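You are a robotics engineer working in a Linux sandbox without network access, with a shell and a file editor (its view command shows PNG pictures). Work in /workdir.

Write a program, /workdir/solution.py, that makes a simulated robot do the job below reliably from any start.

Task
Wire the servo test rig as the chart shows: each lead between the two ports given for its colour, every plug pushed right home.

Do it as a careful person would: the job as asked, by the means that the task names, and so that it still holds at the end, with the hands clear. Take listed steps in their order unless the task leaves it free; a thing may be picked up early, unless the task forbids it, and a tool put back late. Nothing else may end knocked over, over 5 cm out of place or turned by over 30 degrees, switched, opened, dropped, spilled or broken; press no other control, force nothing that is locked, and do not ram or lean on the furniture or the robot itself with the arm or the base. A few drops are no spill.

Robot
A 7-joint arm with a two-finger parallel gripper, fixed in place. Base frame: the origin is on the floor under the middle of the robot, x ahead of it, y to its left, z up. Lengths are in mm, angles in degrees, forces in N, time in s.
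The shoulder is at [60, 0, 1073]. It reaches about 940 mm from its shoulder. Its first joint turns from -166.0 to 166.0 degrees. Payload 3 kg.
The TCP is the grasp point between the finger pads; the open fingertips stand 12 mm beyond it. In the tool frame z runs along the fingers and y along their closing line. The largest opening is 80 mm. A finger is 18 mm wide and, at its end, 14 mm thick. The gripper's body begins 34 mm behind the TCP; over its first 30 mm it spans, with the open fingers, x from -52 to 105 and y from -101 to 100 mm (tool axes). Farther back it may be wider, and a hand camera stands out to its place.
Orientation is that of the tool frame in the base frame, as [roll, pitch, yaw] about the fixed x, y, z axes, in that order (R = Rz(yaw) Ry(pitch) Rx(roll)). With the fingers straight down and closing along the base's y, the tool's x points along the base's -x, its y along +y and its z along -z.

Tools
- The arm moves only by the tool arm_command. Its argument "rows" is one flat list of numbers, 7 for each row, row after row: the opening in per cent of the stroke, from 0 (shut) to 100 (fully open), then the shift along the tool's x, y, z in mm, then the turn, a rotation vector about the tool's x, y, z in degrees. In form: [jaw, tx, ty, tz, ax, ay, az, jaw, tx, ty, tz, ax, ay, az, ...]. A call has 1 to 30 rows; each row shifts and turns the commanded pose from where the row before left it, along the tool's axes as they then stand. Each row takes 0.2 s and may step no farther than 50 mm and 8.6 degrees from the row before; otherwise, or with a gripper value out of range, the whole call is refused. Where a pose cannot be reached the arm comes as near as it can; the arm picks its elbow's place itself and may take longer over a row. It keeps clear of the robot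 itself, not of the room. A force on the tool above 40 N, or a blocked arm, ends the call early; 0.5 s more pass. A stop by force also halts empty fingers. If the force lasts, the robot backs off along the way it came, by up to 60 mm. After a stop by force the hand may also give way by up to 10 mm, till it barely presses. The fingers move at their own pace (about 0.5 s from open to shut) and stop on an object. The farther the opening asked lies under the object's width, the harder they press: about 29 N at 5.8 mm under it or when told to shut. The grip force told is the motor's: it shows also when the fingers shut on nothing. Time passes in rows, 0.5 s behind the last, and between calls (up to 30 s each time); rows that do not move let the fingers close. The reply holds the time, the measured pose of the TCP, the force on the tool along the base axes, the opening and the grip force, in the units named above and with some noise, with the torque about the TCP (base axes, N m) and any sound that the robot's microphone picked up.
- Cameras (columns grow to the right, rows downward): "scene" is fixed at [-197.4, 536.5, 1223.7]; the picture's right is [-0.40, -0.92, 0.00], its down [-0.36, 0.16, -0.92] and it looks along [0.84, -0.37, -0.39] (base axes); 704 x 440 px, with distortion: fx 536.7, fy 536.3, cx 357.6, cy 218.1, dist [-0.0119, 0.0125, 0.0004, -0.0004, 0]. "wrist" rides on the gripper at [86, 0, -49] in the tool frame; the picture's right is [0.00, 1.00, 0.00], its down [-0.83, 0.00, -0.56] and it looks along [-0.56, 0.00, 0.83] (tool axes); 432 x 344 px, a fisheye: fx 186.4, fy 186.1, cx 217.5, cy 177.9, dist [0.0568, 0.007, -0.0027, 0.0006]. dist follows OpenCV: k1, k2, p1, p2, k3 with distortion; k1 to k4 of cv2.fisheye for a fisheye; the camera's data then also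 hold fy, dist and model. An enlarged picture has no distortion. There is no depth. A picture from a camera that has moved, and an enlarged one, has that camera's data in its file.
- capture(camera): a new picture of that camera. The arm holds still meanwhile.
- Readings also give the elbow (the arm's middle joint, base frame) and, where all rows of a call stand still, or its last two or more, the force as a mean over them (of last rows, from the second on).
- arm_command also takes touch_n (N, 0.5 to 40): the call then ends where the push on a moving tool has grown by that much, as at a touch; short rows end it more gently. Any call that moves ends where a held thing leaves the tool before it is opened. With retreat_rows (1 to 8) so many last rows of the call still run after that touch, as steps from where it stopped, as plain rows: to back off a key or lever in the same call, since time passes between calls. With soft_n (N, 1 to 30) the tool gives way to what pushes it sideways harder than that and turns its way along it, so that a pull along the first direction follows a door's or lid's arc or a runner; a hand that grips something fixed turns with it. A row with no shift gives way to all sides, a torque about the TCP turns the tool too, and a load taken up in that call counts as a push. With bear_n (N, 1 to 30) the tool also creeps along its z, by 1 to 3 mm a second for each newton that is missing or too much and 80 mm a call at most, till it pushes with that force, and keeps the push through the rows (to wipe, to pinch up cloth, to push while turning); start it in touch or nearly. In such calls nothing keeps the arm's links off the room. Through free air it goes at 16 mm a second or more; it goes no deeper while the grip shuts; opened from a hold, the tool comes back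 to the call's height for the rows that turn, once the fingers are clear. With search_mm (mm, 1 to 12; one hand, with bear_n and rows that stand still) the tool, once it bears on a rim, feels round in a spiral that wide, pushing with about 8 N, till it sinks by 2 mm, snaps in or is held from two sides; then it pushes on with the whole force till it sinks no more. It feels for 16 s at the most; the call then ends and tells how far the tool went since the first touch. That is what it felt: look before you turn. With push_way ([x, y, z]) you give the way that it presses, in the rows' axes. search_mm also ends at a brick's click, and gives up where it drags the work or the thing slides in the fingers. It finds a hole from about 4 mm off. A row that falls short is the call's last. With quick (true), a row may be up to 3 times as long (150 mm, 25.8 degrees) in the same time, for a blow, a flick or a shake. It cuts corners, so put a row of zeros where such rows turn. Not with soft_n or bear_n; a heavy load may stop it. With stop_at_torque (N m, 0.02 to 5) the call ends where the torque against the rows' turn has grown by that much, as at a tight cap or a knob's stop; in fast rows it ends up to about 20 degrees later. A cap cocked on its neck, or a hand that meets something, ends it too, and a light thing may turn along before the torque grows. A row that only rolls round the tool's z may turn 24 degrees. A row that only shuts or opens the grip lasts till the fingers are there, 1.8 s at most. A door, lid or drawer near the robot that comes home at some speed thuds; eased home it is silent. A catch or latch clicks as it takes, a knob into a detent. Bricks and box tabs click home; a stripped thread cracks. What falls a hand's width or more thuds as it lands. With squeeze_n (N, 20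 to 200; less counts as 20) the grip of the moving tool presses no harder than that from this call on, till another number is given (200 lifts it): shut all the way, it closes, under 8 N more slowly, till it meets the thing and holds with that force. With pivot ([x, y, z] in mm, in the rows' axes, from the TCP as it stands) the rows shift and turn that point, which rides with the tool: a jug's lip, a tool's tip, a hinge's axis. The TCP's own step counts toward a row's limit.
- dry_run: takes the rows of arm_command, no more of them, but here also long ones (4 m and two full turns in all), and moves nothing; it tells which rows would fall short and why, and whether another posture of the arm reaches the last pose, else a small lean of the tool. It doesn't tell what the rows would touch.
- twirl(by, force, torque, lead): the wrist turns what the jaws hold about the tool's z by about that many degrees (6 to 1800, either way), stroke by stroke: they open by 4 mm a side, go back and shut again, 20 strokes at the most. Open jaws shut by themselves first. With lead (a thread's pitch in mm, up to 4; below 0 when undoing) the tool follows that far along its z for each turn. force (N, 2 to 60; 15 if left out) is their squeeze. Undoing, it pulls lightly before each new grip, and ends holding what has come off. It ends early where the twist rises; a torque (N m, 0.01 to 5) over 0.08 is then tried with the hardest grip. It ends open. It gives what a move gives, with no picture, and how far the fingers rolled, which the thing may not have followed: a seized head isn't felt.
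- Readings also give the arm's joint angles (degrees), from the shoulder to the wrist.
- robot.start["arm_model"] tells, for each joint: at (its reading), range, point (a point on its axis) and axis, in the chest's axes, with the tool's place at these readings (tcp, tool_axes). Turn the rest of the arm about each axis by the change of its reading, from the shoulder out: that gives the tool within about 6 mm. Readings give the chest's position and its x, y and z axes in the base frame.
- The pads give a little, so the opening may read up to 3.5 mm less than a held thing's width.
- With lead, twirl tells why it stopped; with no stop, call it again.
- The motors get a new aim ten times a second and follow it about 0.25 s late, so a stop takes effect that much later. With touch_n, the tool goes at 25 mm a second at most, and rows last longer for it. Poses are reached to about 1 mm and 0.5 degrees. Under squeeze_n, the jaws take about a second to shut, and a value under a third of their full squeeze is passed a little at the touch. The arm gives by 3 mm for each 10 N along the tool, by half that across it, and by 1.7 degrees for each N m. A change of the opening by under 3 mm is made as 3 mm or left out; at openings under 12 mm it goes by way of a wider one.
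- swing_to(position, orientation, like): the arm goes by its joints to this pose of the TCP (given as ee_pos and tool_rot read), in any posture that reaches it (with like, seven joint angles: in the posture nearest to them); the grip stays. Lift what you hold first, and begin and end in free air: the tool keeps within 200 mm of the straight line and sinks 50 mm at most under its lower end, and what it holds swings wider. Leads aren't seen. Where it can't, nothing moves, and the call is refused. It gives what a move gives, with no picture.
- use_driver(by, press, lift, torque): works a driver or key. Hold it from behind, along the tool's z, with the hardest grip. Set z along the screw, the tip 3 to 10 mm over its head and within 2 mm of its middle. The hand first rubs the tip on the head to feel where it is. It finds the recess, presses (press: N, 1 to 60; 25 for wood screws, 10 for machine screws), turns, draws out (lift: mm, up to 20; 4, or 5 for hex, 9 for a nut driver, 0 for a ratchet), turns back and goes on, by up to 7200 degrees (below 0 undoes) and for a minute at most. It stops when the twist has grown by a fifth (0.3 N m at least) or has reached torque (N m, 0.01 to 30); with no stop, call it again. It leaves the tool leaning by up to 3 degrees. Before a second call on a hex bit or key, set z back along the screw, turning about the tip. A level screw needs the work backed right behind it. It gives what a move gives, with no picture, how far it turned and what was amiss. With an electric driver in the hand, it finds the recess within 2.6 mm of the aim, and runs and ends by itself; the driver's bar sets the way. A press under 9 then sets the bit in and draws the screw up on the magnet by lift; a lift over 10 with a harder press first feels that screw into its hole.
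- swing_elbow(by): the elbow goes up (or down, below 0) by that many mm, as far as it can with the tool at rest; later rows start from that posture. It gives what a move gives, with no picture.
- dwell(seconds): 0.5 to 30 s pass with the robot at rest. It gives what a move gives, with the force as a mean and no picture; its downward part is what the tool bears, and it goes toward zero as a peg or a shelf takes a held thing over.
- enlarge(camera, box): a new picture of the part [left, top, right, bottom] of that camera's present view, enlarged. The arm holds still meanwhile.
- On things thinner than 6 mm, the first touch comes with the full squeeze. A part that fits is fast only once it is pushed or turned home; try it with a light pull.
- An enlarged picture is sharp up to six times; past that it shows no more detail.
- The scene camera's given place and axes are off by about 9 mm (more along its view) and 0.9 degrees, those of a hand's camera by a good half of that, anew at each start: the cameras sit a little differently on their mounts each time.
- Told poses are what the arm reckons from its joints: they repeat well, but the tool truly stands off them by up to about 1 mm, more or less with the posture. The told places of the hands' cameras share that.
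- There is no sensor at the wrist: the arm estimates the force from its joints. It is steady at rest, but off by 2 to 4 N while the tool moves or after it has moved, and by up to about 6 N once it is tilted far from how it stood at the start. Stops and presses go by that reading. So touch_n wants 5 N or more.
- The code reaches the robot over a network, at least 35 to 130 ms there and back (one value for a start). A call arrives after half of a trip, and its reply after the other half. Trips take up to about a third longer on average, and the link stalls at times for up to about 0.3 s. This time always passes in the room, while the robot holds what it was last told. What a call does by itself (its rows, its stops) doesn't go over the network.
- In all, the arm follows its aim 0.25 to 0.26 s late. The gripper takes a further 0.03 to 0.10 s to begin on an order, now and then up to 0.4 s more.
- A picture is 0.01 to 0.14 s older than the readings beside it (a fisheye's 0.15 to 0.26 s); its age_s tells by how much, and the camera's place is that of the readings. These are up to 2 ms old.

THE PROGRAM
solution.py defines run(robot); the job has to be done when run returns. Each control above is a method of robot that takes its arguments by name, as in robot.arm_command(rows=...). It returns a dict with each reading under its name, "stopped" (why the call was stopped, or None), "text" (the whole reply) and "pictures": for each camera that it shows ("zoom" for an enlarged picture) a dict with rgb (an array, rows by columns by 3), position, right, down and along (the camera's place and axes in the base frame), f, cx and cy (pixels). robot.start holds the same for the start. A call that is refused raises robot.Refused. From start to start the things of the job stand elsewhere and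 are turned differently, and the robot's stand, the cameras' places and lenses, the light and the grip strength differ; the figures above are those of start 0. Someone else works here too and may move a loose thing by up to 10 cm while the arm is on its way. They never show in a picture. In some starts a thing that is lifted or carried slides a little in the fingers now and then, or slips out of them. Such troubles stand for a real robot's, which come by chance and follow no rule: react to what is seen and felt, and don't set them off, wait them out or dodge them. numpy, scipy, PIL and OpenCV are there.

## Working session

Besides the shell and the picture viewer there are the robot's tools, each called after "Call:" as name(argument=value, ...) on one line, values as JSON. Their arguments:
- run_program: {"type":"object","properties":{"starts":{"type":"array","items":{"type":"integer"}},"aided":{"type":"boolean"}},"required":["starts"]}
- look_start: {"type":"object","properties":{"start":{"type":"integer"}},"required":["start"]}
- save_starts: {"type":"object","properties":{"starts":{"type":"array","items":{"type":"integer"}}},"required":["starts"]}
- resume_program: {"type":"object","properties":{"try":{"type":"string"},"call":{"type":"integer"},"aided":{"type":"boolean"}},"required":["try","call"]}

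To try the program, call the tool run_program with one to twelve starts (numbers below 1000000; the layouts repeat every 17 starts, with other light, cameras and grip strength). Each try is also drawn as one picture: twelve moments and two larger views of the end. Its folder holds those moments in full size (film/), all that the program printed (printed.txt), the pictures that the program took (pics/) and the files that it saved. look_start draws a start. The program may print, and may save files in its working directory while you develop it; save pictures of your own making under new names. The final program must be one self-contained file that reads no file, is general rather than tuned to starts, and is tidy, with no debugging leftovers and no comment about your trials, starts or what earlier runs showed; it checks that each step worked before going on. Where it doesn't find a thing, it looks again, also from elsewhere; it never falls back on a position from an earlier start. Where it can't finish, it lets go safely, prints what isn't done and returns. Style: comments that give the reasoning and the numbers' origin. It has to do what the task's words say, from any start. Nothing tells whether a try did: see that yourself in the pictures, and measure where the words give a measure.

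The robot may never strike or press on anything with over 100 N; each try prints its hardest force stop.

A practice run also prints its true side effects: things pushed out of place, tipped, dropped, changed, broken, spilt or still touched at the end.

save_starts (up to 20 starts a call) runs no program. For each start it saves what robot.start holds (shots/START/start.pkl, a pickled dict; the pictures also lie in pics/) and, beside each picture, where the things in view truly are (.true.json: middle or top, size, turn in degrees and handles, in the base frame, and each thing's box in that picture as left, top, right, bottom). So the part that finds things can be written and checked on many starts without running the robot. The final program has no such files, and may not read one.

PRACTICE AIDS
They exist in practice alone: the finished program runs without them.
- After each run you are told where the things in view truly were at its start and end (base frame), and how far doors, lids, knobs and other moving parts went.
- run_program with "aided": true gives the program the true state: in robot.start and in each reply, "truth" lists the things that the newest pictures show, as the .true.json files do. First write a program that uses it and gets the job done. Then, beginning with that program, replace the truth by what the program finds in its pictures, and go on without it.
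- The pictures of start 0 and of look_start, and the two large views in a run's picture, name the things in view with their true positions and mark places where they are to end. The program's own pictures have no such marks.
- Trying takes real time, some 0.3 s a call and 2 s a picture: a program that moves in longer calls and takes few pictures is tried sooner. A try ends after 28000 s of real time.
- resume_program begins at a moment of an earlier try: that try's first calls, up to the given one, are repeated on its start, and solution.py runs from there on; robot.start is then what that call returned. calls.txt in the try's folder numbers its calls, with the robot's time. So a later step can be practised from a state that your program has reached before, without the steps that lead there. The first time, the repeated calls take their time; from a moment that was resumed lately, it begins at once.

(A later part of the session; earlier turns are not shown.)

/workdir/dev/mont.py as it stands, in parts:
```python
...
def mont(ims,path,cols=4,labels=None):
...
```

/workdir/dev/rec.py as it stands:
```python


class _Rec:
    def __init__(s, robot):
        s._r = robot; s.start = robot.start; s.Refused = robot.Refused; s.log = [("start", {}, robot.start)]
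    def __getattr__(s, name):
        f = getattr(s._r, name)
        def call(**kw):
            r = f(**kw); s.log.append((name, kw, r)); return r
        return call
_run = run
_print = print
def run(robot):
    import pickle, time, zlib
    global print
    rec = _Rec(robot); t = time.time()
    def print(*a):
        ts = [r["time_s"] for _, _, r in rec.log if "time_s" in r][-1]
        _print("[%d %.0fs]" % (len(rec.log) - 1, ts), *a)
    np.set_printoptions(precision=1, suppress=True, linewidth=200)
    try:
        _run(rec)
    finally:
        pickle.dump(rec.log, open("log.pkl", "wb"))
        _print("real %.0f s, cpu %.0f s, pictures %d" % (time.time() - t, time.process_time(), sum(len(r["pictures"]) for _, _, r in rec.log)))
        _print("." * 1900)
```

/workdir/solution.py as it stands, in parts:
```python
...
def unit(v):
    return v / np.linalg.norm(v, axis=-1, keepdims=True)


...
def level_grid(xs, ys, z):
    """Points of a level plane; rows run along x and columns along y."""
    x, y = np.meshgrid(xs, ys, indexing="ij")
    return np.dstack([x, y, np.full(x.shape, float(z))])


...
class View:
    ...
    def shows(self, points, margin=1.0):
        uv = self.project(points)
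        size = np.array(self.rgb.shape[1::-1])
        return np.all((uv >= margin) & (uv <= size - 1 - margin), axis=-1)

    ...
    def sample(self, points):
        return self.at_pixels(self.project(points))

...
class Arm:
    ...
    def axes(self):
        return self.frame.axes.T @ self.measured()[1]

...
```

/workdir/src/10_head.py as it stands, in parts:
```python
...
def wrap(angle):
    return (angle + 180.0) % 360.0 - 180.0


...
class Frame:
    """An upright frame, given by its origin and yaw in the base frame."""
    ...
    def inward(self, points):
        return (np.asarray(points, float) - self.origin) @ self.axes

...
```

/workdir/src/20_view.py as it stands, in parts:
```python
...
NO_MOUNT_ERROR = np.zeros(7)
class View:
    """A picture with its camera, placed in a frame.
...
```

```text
.....................................................................................................................................................................................................................................................................................................................................................................................................................................................................................................................................................................................................................................................................................................................................................................................................................................................................................................................................................................................................................................................................................................................................................................................................................................................................................................................................................................................................................................................................................................................................................................................................................................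.......................................................................................................................................................................................................................................................................................................................................

start 16: the program ran to its end; ended at 44 s after 40 calls; force stops 0; side effects: none; picture: runs/005_start16/film.png
truly, at the start (base frame, mm): green test lead middle [221.0, 365.0, 742.0]; green test plug middle [295.0, 475.0, 746.0], turned -44.0 degrees; green test plug middle [328.0, 443.0, 746.0], turned -44.0 degrees; red test lead middle [336.0, 192.0, 741.0]; red test plug middle [412.0, 297.0, 746.0], turned -47.0 degrees; red test plug middle [444.0, 265.0, 746.0], turned -47.0 degrees; yellow test lead middle [353.0, 445.0, 743.0]; yellow test plug middle [465.0, 516.0, 746.0], turned -72.0 degrees; yellow test plug middle [480.0, 472.0, 746.0], turned -72.0 degrees; black test lead middle [454.0, 276.0, 742.0]; black test plug middle [536.0, 377.0, 746.0], turned -49.0 degrees; black test plug middle [566.0, 342.0, 746.0], turned -49.0 degrees; white test lead middle [521.0, 233.0, 742.0]; white test plug middle [628.0, 312.0, 746.0], turned -64.0 degrees; white test plug middle [648.0, 271.0, 746.0], turned -64.0 degrees; blue test lead middle [544.0, 51.0, 742.0]
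truly, at the end (base frame, mm): green test lead middle [221.0, 365.0, 742.0]; green test plug middle [295.0, 475.0, 746.0], turned -44.0 degrees; green test plug middle [328.0, 443.0, 746.0], turned -44.0 degrees; red test lead middle [336.0, 192.0, 741.0]; red test plug middle [412.0, 297.0, 746.0], turned -47.0 degrees; red test plug middle [444.0, 265.0, 746.0], turned -47.0 degrees; yellow test lead middle [353.0, 445.0, 743.0]; yellow test plug middle [465.0, 516.0, 746.0], turned -72.0 degrees; yellow test plug middle [480.0, 472.0, 746.0], turned -72.0 degrees; black test lead middle [454.0, 276.0, 742.0]; black test plug middle [536.0, 377.0, 746.0], turned -49.0 degrees; black test plug middle [566.0, 342.0, 746.0], turned -49.0 degrees; white test lead middle [521.0, 233.0, 742.0]; white test plug middle [628.0, 312.0, 746.0], turned -64.0 degrees; white test plug middle [648.0, 271.0, 746.0], turned -64.0 degrees; blue test lead middle [544.0, 51.0, 742.0]
2897032714 [3.  4.5 0. ] 0.5
[4 6s] rings [0, 1, 2, 3]
[4 6s] cal [602.1 412.8 742. ] 44.74 [ 0.  -0.7  4.   0.2 -0.2 -0.1  0.1] 0.07
[6 9s] rings [0, 1, 2, 3]
[6 9s] cal [606.9 412.1 742.4] 44.7 [-3.2 -1.4  4.3 -0.1 -0.6 -0.2  0. ] 0.04
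[8 11s] rings [2, 3, 4, 5, 6]
[8 11s] cal [607.3 413.8 738.8] 45.22 [-4.  -3.7  7.2 -0.1 -0.3 -0.6  0.1] 0.05
[10 14s] rings [6, 7, 8, 9]
[10 14s] cal [607.1 413.1 740.5] 44.96 [-3.3 -2.4  6.  -0.1 -0.6 -0.4  0.1] 0.1
[12 16s] rings [8, 9, 10, 11]
[12 16s] cal [607.2 412.9 740.2] 44.99 [-4.2 -2.5  6.1 -0.  -0.4 -0.5 -0. ] 0.13
real 46 s, cpu 2 s, pictures 22
............................................................................................................................................................................................................................................................................................................................................................................................................................................................................................................................................................................................................................................................................................................................................................................................................................................................................................................................................................................................................................................................................................................................................................................................................................................................................................................................................................................................................................................................................................................................................................................................................................................................................................................................................................................................................................................................................................................................................................................

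start 23: the program ran to its end; ended at 43 s after 38 calls; force stops 0; side effects: none; picture: runs/005_start23/film.png
truly, at the start (base frame, mm): green test lead middle [340.0, 350.0, 742.0]; green test plug middle [382.0, 476.0, 746.0], turned -28.0 degrees; green test plug middle [423.0, 455.0, 746.0], turned -28.0 degrees; red test lead middle [471.0, 297.0, 744.0]; red test plug middle [493.0, 423.0, 746.0], turned -22.0 degrees; red test plug middle [542.0, 409.0, 746.0], turned -24.0 degrees; yellow test lead middle [447.0, 298.0, 744.0]; yellow test plug middle [571.0, 360.0, 747.0], turned -78.0 degrees; yellow test plug middle [581.0, 276.0, 746.0], turned -87.0 degrees; black test lead middle [579.0, 114.0, 742.0]; black test plug middle [624.0, 235.0, 746.0], turned -33.0 degrees; black test plug middle [665.0, 214.0, 746.0], turned -32.0 degrees; white test lead middle [586.0, 43.0, 744.0]; white test plug middle [679.0, 143.0, 746.0], turned -46.0 degrees; white test plug middle [696.0, 109.0, 746.0], turned -51.0 degrees; blue test lead middle [761.0, -24.0, 742.0]
truly, at the end (base frame, mm): green test lead middle [340.0, 350.0, 742.0]; green test plug middle [382.0, 476.0, 746.0], turned -28.0 degrees; green test plug middle [423.0, 455.0, 746.0], turned -28.0 degrees; red test lead middle [471.0, 297.0, 744.0]; red test plug middle [493.0, 423.0, 746.0], turned -22.0 degrees; red test plug middle [542.0, 409.0, 746.0], turned -24.0 degrees; yellow test lead middle [447.0, 298.0, 744.0]; yellow test plug middle [571.0, 360.0, 747.0], turned -78.0 degrees; yellow test plug middle [581.0, 276.0, 746.0], turned -87.0 degrees; black test lead middle [579.0, 114.0, 742.0]; black test plug middle [624.0, 235.0, 746.0], turned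 -33.0 degrees; black test plug middle [665.0, 214.0, 746.0], turned -32.0 degrees; white test lead middle [586.0, 43.0, 744.0]; white test plug middle [679.0, 143.0, 746.0], turned -46.0 degrees; white test plug middle [696.0, 109.0, 746.0], turned -51.0 degrees; blue test lead middle [761.0, -24.0, 742.0]
26972 [-3.  -4.5  0. ] 0.5
[4 6s] rings [0, 1, 2, 3]
[4 6s] cal [684.5 344.6 743. ] 45.03 [-0.  -1.1  6.6  0.1  0.   0.   0. ] 0.01
[6 9s] rings [0, 1, 2, 3]
[6 9s] cal [678.2 343.3 744.2] 45.25 [ 6.  -2.8  3.5  0.2  0.1 -0.1  0.1] 0.06
[8 12s] rings [2, 3, 4, 5, 6]
[8 12s] cal [677.5 342.9 740.5] 45.05 [ 6.  -4.8  6.5  0.1  0.1 -0.   0.2] 0.07
[10 14s] rings [6, 7, 8, 9]
[10 14s] cal [677.3 342.6 741.1] 44.94 [ 5.7 -4.5  5.9  0.1  0.2  0.   0.2] 0.07
[12 17s] rings [8, 9, 10, 11]
[12 17s] cal [677.7 342.4 740.8] 45.02 [ 4.7 -4.3  5.8  0.3  0.3 -0.1  0.3] 0.12
real 43 s, cpu 2 s, pictures 21
....................................................................................................................................................................................................................................................................................................................................................................................................................................................................................................................................................................................................................................................................................................................................................................................................................................................................................................................................................................................................................................................................................................................................................................................................................................................................................................................................................................................................................................................................................................................................................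........................................................................................................................................................................................................................................................................................................................................................................................................................

start 25: the program ran to its end; ended at 44 s after 38 calls; force stops 0; side effects: none; picture: runs/005_start25/film.png
truly, at the start (base frame, mm): green test lead middle [202.0, 512.0, 742.0]; green test plug middle [313.0, 585.0, 746.0], turned -67.0 degrees; green test plug middle [331.0, 542.0, 746.0], turned -67.0 degrees; red test lead middle [262.0, 414.0, 742.0]; red test plug middle [369.0, 487.0, 746.0], turned -66.0 degrees; red test plug middle [388.0, 446.0, 746.0], turned -66.0 degrees; yellow test lead middle [382.0, 226.0, 742.0]; yellow test plug middle [442.0, 345.0, 746.0], turned -37.0 degrees; yellow test plug middle [479.0, 318.0, 746.0], turned -37.0 degrees; black test lead middle [478.0, 217.0, 742.0]; black test plug middle [555.0, 322.0, 746.0], turned -47.0 degrees; black test plug middle [587.0, 288.0, 746.0], turned -47.0 degrees; white test lead middle [500.0, 108.0, 742.0]; white test plug middle [597.0, 200.0, 746.0], turned -57.0 degrees; white test plug middle [623.0, 161.0, 746.0], turned -57.0 degrees; blue test lead middle [700.0, -36.0, 740.0]
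truly, at the end (base frame, mm): green test lead middle [202.0, 512.0, 742.0]; green test plug middle [313.0, 585.0, 746.0], turned -67.0 degrees; green test plug middle [331.0, 542.0, 746.0], turned -67.0 degrees; red test lead middle [262.0, 414.0, 742.0]; red test plug middle [369.0, 487.0, 746.0], turned -66.0 degrees; red test plug middle [388.0, 446.0, 746.0], turned -66.0 degrees; yellow test lead middle [382.0, 226.0, 742.0]; yellow test plug middle [442.0, 345.0, 746.0], turned -37.0 degrees; yellow test plug middle [479.0, 318.0, 746.0], turned -37.0 degrees; black test lead middle [478.0, 217.0, 742.0]; black test plug middle [555.0, 322.0, 746.0], turned -47.0 degrees; black test plug middle [587.0, 288.0, 746.0], turned -47.0 degrees; white test lead middle [500.0, 108.0, 742.0]; white test plug middle [597.0, 200.0, 746.0], turned -57.0 degrees; white test plug middle [623.0, 161.0, 746.0], turned -57.0 degrees; blue test lead middle [700.0, -36.0, 740.0]
65751 [ 4.5 -3.   0. ] -0.5
[4 6s] rings [0, 1, 2, 3]
[4 6s] cal [570.6 379.  739.9] 44.78 [-0.   0.1 -0.3  0.2 -0.2 -0.1  0. ] 0.1
[6 9s] rings [0, 1, 2, 3]
[6 9s] cal [573.8 376.7 739.6] 44.86 [-3.1 -0.6 -1.7  0.4 -0.2 -0.1  0. ] 0.04
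[8 12s] rings [2, 3, 4, 5, 6]
[8 12s] cal [573.8 376.6 739.7] 44.83 [-3.2 -0.4 -1.9  0.5 -0.2 -0.  -0. ] 0.04
[10 14s] rings [6, 7, 8, 9]
[10 14s] cal [573.7 376.7 739.1] 44.91 [-4.  -1.1 -1.5  0.4 -0.  -0.1  0. ] 0.13
[12 17s] rings [8, 9, 10, 11]
[12 17s] cal [574.  376.8 739. ] 44.96 [-4.  -1.  -1.6  0.5 -0.1 -0.1  0.1] 0.14
real 34 s, cpu 2 s, pictures 21
............................................................................................................................................................................................................................................................................................................................................................................................................................................................................................................................................................................................................................................................................................................................................................................................................................................................................................................................................................................................................................................................................................................................................................................................................................................................................................................................................................................................................................................................................................................................................................................................................................................................................................................................................................................................................................................................................................................................................................................

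start 29: the program ran to its end; ended at 45 s after 40 calls; force stops 0; side effects: none; picture: runs/005_start29/film.png
truly, at the start (base frame, mm): green test lead middle [339.0, 423.0, 742.0]; green test plug middle [435.0, 515.0, 746.0], turned -56.0 degrees; green test plug middle [461.0, 476.0, 746.0], turned -56.0 degrees; red test lead middle [503.0, 293.0, 742.0]; red test plug middle [565.0, 407.0, 746.0], turned -39.0 degrees; red test plug middle [601.0, 379.0, 746.0], turned -39.0 degrees; yellow test lead middle [503.0, 192.0, 742.0]; yellow test plug middle [589.0, 294.0, 746.0], turned -50.0 degrees; yellow test plug middle [618.0, 258.0, 746.0], turned -50.0 degrees; black test lead middle [605.0, 112.0, 743.0]; black test plug middle [680.0, 224.0, 746.0], turned -43.0 degrees; black test plug middle [707.0, 185.0, 746.0], turned -41.0 degrees; white test lead middle [610.0, 47.0, 743.0]; white test plug middle [718.0, 116.0, 746.0], turned -68.0 degrees; white test plug middle [743.0, 81.0, 746.0], turned -66.0 degrees; blue test lead middle [714.0, 38.0, 742.0]
truly, at the end (base frame, mm): green test lead middle [339.0, 423.0, 742.0]; green test plug middle [435.0, 515.0, 746.0], turned -56.0 degrees; green test plug middle [461.0, 476.0, 746.0], turned -56.0 degrees; red test lead middle [503.0, 293.0, 742.0]; red test plug middle [565.0, 407.0, 746.0], turned -39.0 degrees; red test plug middle [601.0, 379.0, 746.0], turned -39.0 degrees; yellow test lead middle [503.0, 192.0, 742.0]; yellow test plug middle [589.0, 294.0, 746.0], turned -50.0 degrees; yellow test plug middle [618.0, 258.0, 746.0], turned -50.0 degrees; black test lead middle [605.0, 112.0, 743.0]; black test plug middle [680.0, 224.0, 746.0], turned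 -43.0 degrees; black test plug middle [707.0, 185.0, 746.0], turned -41.0 degrees; white test lead middle [610.0, 47.0, 743.0]; white test plug middle [718.0, 116.0, 746.0], turned -68.0 degrees; white test plug middle [743.0, 81.0, 746.0], turned -66.0 degrees; blue test lead middle [714.0, 38.0, 742.0]
204845 [-1.5 -6.   0. ] 0.0
[4 7s] rings [0, 1, 2, 3]
[4 7s] cal [715.5 304.  743.8] 45.3 [-0.  -1.3  8.4 -0.1  0.3  0.2 -0. ] 0.12
[6 10s] rings [0, 1, 2, 3]
[6 10s] cal [715.  307.1 742. ] 44.98 [-1.1  1.5 12.8 -0.1  0.7  0.4 -0.1] 0.13
[8 12s] rings [2, 3, 4, 5, 6]
[8 12s] cal [714.9 307.2 740.4] 45.0 [-1.4  0.5 14.1 -0.1  0.8  0.3 -0. ] 0.1
[10 15s] rings [6, 7, 8, 9]
[10 15s] cal [714.7 307.1 740.4] 44.99 [-2.   0.2 14.  -0.1  1.   0.3  0. ] 0.13
[12 18s] rings [8, 9, 10, 11]
[12 18s] cal [715.1 306.5 740. ] 45.08 [-4.2  0.5 13.8  0.1  1.4  0.2  0.2] 0.29
real 44 s, cpu 2 s, pictures 22
......................................................................................................................................................................................................................................................................................................................................................................................................................................................................................................................................................................................................................................................................................................................................................................................................................................................................................................................................................................................................................................................................................................................................................................................................................................................................................................................................................................................................................................................................................................................................................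......................................................................................................................................................................................................................................................................................................................................................................................................................
```

```bash
cd /workdir; for d in runs/0{05..16}*; do echo $d; grep -E "match" $d/printed.txt; grep cal $d/printed.txt | tail -1;  grep -E "real|Error" $d/printed.txt; done
```

```text
runs/005_start0
[2 4s] match 11.091283683351978 [0.1 3.  0. ] -1.0
[12 18s] cal [642.6 307.8 739.7] 45.07 [ 2.5 -1.1 10.5 -0.5 -0.3 -0.6 -0. ] 0.1
real 45 s, cpu 2 s, pictures 22
runs/005_start10
[2 4s] match 11.100740546097587 [ 3.3 11.9  0. ] -1.5
[12 17s] cal [ 308.9 -572.6  741.2] -45.0 [-1.8  0.1 -6.6 -0.1  0.1 -0.4 -0.1] 0.09
real 46 s, cpu 2 s, pictures 22
runs/005_start11
[2 4s] match 11.205226889670406 [6.1 5.9 0. ] -0.5
[12 17s] cal [ 271.7 -607.8  739.7] -44.84 [-0.2  2.2 -0.7 -0.2  0.1  0.2 -0.2] 0.28
real 41 s, cpu 2 s, pictures 21
runs/005_start15
[2 3s] match 10.565346260402855 [10.5  4.4  0. ] -0.5
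[12 16s] cal [573.7 449.  739.7] 44.97 [ 3.7  2.  -8.5  0.1 -0.1 -0.  -0.1] 0.1
real 36 s, cpu 2 s, pictures 21
runs/005_start16
[2 3s] match 11.141682897032714 [3.  4.5 0. ] 0.5
[12 16s] cal [607.2 412.9 740.2] 44.99 [-4.2 -2.5  6.1 -0.  -0.4 -0.5 -0. ] 0.13
real 46 s, cpu 2 s, pictures 22
runs/005_start2
[2 4s] match 11.177897140941461 [ 3.  -1.5  0. ] -0.5
[12 17s] cal [713.3 306.5 740.4] 44.97 [-2.5  0.4 -0.1  0.3 -0.1  0.2 -0. ] 0.05
real 38 s, cpu 2 s, pictures 22
runs/005_start23
[2 4s] match 9.95089537326972 [-3.  -4.5  0. ] 0.5
[12 17s] cal [677.7 342.4 740.8] 45.02 [ 4.7 -4.3  5.8  0.3  0.3 -0.1  0.3] 0.12
real 43 s, cpu 2 s, pictures 21
runs/005_start25
[2 4s] match 11.29222652965751 [ 4.5 -3.   0. ] -0.5
[12 17s] cal [574.  376.8 739. ] 44.96 [-4.  -1.  -1.6  0.5 -0.1 -0.1  0.1] 0.14
real 34 s, cpu 2 s, pictures 21
runs/005_start29
[2 5s] match 8.23864611204845 [-1.5 -6.   0. ] 0.0
[12 18s] cal [715.1 306.5 740. ] 45.08 [-4.2  0.5 13.8  0.1  1.4  0.2  0.2] 0.29
real 44 s, cpu 2 s, pictures 22
runs/005_start4
[2 4s] match 11.02905772400068 [ 3. -0.  0.] -0.5
[12 17s] cal [713.4 307.1 740.4] 44.97 [-4.4  0.5  0.6 -0.2  0.3  0.1  0.1] 0.11
real 43 s, cpu 2 s, pictures 21
runs/005_start5
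[2 4s] match 11.359541512036326 [6.  1.3 0. ] -1.5
[12 17s] cal [644.5 448.  740.5] 44.98 [ 2.4 -0.9  1.4 -0.5  0.3 -0.1 -0. ] 0.12
real 41 s, cpu 2 s, pictures 19
runs/005_start7
[2 4s] match 10.087549197009432 [10.7 10.3  0. ] -1.0
[12 17s] cal [621.3 -87.4 738.1] 0.05 [-4.8  5.6 -4.1 -0.2 -0.2  0.1  0.1] 0.1
real 33 s, cpu 2 s, pictures 20
runs/006*
runs/007*
runs/008*
runs/009*
runs/010*
runs/011*
runs/012*
runs/013*
runs/014*
runs/015*
runs/016*grep: runs/006*/printed.txt: No such file or directory
grep: runs/006*/printed.txt: No such file or directory
grep: runs/006*/printed.txt: No such file or directory
grep: runs/007*/printed.txt: No such file or directory
grep: runs/007*/printed.txt: No such file or directory
grep: runs/007*/printed.txt: No such file or directory
grep: runs/008*/printed.txt: No such file or directory
grep: runs/008*/printed.txt: No such file or directory
grep: runs/008*/printed.txt: No such file or directory
grep: runs/009*/printed.txt: No such file or directory
grep: runs/009*/printed.txt: No such file or directory
grep: runs/009*/printed.txt: No such file or directory
grep: runs/010*/printed.txt: No such file or directory
grep: runs/010*/printed.txt: No such file or directory
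grep: runs/010*/printed.txt: No such file or directory
grep: runs/011*/printed.txt: No such file or directory
grep: runs/011*/printed.txt: No such file or directory
grep: runs/011*/printed.txt: No such file or directory
grep: runs/012*/printed.txt: No such file or directory
grep: runs/012*/printed.txt: No such file or directory
grep: runs/012*/printed.txt: No such file or directory
grep: runs/013*/printed.txt: No such file or directory
grep: runs/013*/printed.txt: No such file or directory
grep: runs/013*/printed.txt: No such file or directory
grep: runs/014*/printed.txt: No such file or directory
grep: runs/014*/printed.txt: No such file or directory
grep: runs/014*/printed.txt: No such file or directory
grep: runs/015*/printed.txt: No such file or directory
grep: runs/015*/printed.txt: No such file or directory
grep: runs/015*/printed.txt: No such file or directory
grep: runs/016*/printed.txt: No such file or directory
grep: runs/016*/printed.txt: No such file or directory
grep: runs/016*/printed.txt: No such file or directory
```

```bash
cd /workdir; cat > dev/lib.py <<'EOF'
import glob,pickle,time,sys,os
sys.path.insert(0,'/workdir/dev'); from mont import mont
for _f in sorted(glob.glob('/workdir/src/*.py')): exec(compile(open(_f).read(),_f,'exec'))
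np.set_printoptions(precision=1,suppress=True,linewidth=170)
def load(d):
    log=pickle.load(open(d+'/log.pkl','rb')); o,y,m=pickle.load(open(d+'/cal.pkl','rb')); fr=Frame(o,y); out=[]
    for i,(n,kw,r) in enumerate(log):
        if n in('enlarge','capture'):
            v=View(list(r['pictures'].values())[0],fr,m if kw['camera']=='wrist' else NO_MOUNT_ERROR); v.i=i; v.cam=kw['camera']
            v.truth=[(t['name'].split()[0],fr.inward(t['centre']),wrap(t['yaw']+90-fr.yaw),t['tilt']) for t in r.get('truth',[]) if 'plug' in t['name']]
            v.state=st; out.append(v)
        elif 'ee_pos' in r: st=r
    return fr,m,out
EOF
python3 - <<'EOF'
import sys; sys.path.insert(0,'/workdir/dev')
from lib import *
A=[];B=[];C=[]
for d in sorted(glob.glob('/workdir/runs/005_*')):
    fr,m,vs=load(d)
    A.append(vs[6].rgb[...,::-1][60:,:]); B.append(vs)
mont(A,'/workdir/v/a.png',4,[d[-7:] for d in sorted(glob.glob('/workdir/runs/005_*'))])
mont([v.rgb[...,::-1] for v in (B[0][9],B[0][10],B[3][9],B[3][10])]+[vs[-1].rgb[:432,136:568,::-1] for vs in B if vs[-1].cam=='scene'][:4],'/workdir/v/b.png',4)
EOF
```

```text
(no output)
```

View /workdir/v/a.png

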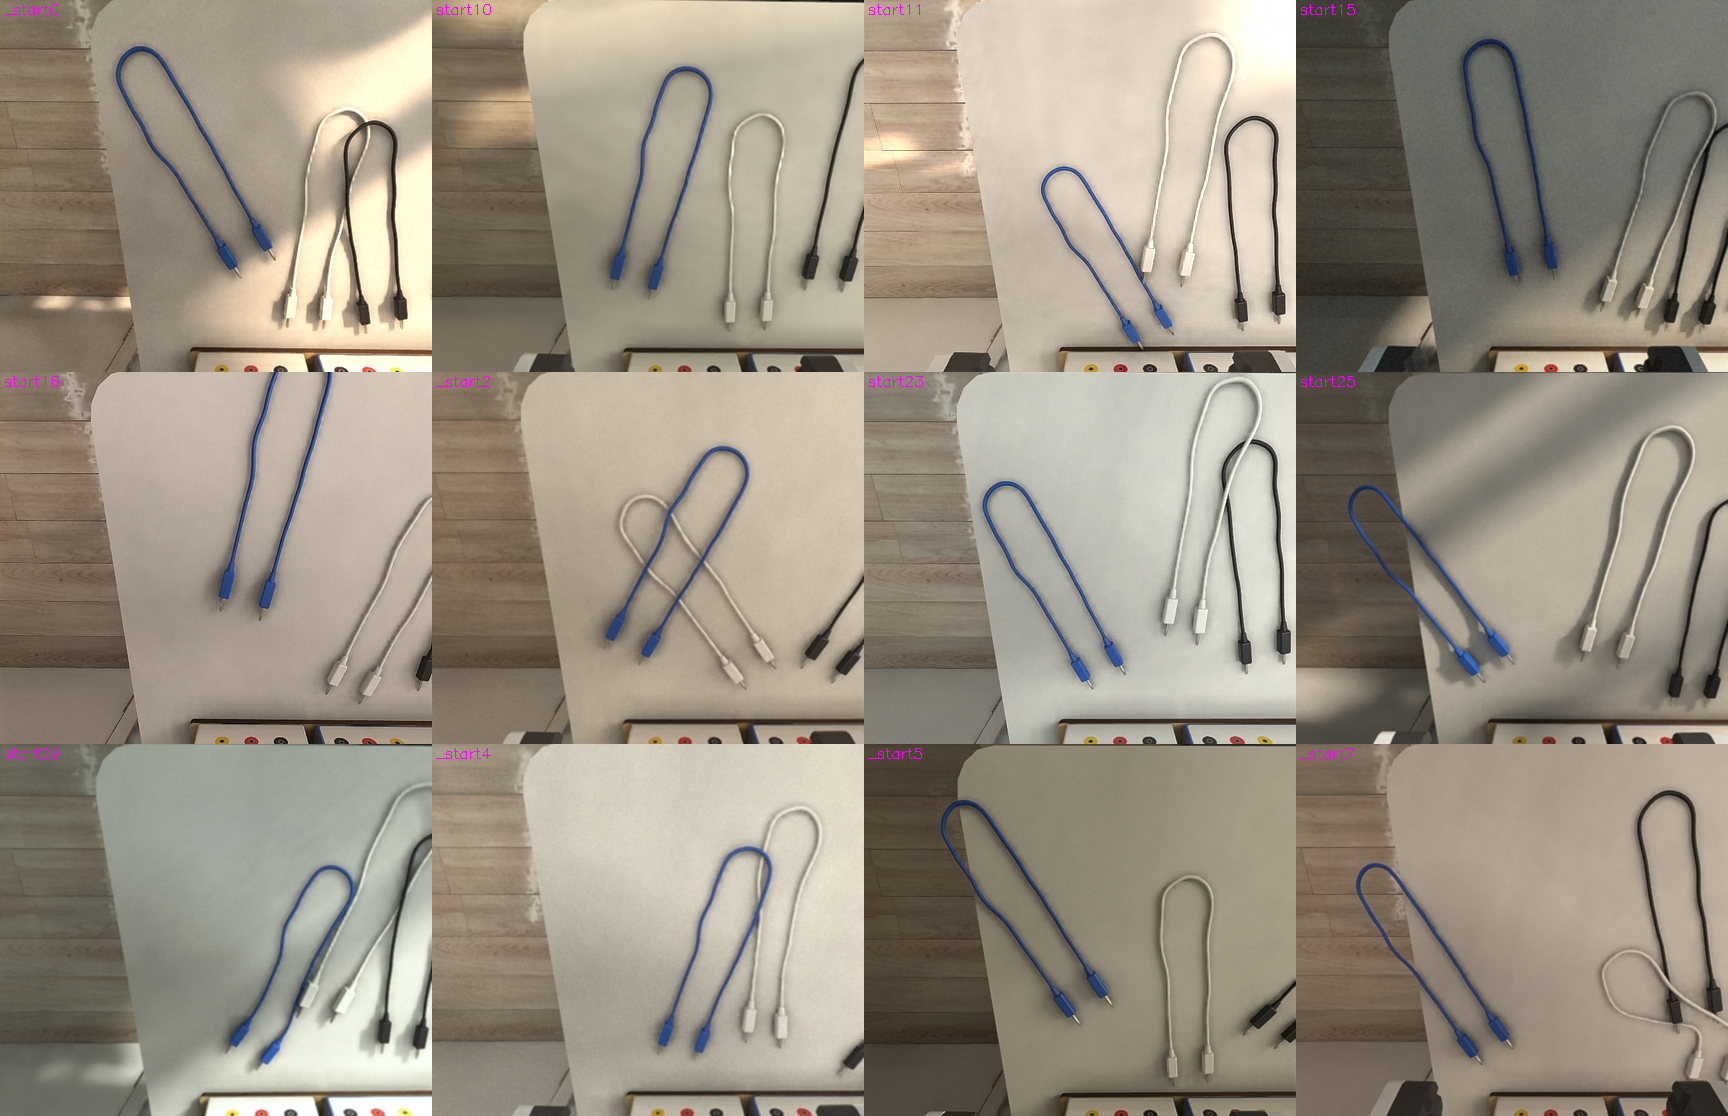

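View /workdir/v/b.png

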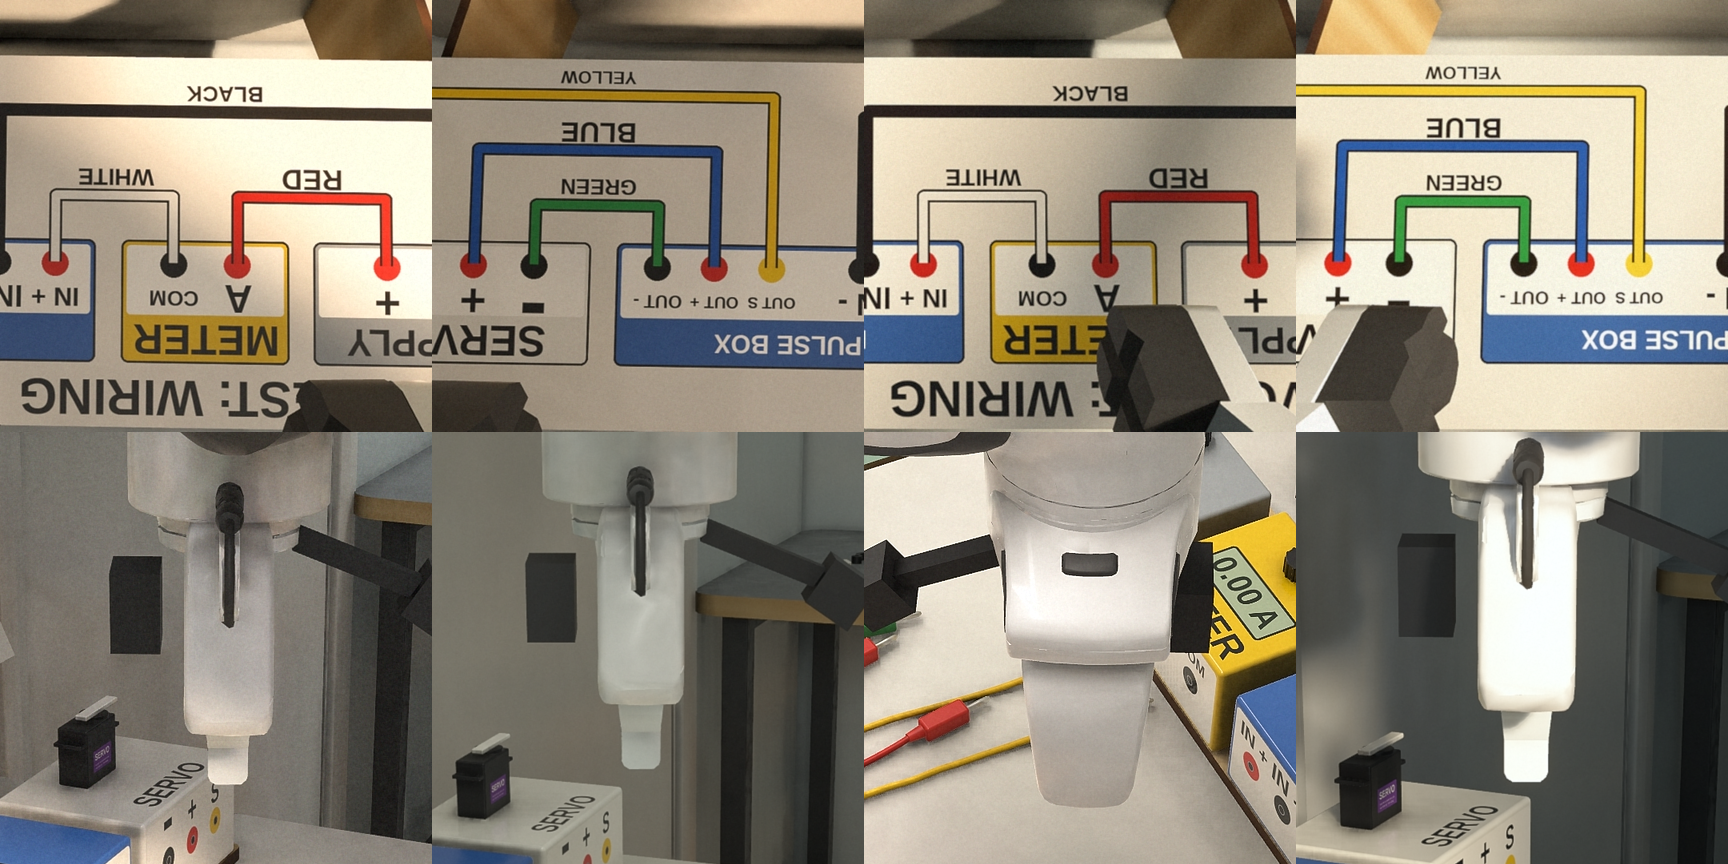

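```bash
cd /workdir
python3 - <<'EOF'
import sys; sys.path.insert(0,'/workdir/dev')
from lib import *
A=[];T={}
ds=sorted(glob.glob('/workdir/runs/005_*'))
for d in ds:
    fr,m,vs=load(d)
    w=[v for v in vs if v.cam=='wrist']
    A.append(cv2.resize(w[-1].rgb[...,::-1],(288,288),interpolation=cv2.INTER_AREA))
    s={(c,tuple(p.round())):h for v in vs for c,p,h,t in v.truth}
    for (c,p),h in s.items(): T.setdefault(c,[]).append([*p[:2],h])
for c,v in T.items(): v=np.array(v); print(c,len(v),v.mean(0),v.min(0),v.max(0))
mont(A,'/workdir/v/a.png',6)
fr,m,vs=load(ds[1])
g=level_grid(np.arange(60,-480,-1.),np.arange(600,-600,-1.),0)
im=np.zeros(g.shape,np.uint8)
for v,(a,b) in zip([vs[0]]+vs[6:9],((-900,900),(-600,-130),(-130,130),(130,600))):
    k=v.shows(g)&(g[...,1]>=a)&(g[...,1]<b); im[k]=v.sample(g)[k][:,::-1]
for y in range(-500,600,100): cv2.putText(im,'|%d'%y,(600-y-2,470),0,.45,(255,0,255))
for x in range(-450,0,50): cv2.putText(im,'-- %d'%x,(600,60-x+4),0,.45,(255,0,255))
cv2.imwrite('/workdir/v/b.png',im)
# chart dots: triangulate from the overview and the chart picture
fr,m,vs=load(ds[0])
for v,uvs in ((vs[9],[(387,268),(237,266),(174,265),(55,263)]),(vs[10],[(771-432,269),(714-432,268),(657-432,268),(534-432,266),(473-432,265)])):
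    for uv in uvs:
        d=unit(v.axes@np.r_[(np.array(uv)-v.centre)/v.focal,1]); best=[]
        for t in np.arange(300,520,1.):
            P=v.place+t*d
            for lean in (30,):
                up=np.array([np.sin(np.radians(lean)),0,np.cos(np.radians(lean))])
                G=P+np.arange(-30,30.)[:,None,None]*up+np.arange(-30,30.)[None,:,None]*np.array([0,1.,0])
                sc=View(pickle.load(open('/workdir/shots/0/start.pkl','rb'))['pictures']['scene'],fr) if t==300 else sc
                a,b=v.sample(G),vs[0].sample(G); best.append((np.corrcoef(a.ravel(),b.ravel())[0,1],P))
        print(max(best,key=lambda b:b[0]))
EOF
```

```text
green 24 [-76.  285.7  -0.4] [-177.  219.  -22.] [-33. 350.  26.]
red 24 [-119.2  155.     5.5] [-220.   11.  -21.] [-29. 238.  39.]
yellow 24 [-82.6  79.1  -9.8] [-123.   10.  -42.] [-28.  174.   12.9]
black 24 [-82.4 -48.2  -3.4] [-131.  -93.  -38.] [-32.   25.   17.9]
white 24 [ -88.9 -141.2   -2.7] [-152.  -201.   -23.1] [-37.  -5.  36.]
(np.float64(0.8555750770060396), array([203.9, 211.9, 228.6]))
(np.float64(0.891152385703901), array([204.8, 130.4, 228.5]))
(np.float64(0.8421214926607601), array([205.4,  96.1, 228.3]))
(np.float64(0.8159059885093066), array([204.8,  30.9, 228.4]))
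(np.float64(0.850895836333567), array([205.6, -50.3, 227.7]))
(np.float64(0.8596322161941583), array([205.4, -81.4, 227.7]))
(np.float64(0.8697200837806713), array([ 206.8, -113. ,  227.8]))
(np.float64(0.8981865420916788), array([ 207.9, -181.2,  227.4]))
(np.float64(0.843462267947084), array([ 210.2, -216.3,  226.8]))
```

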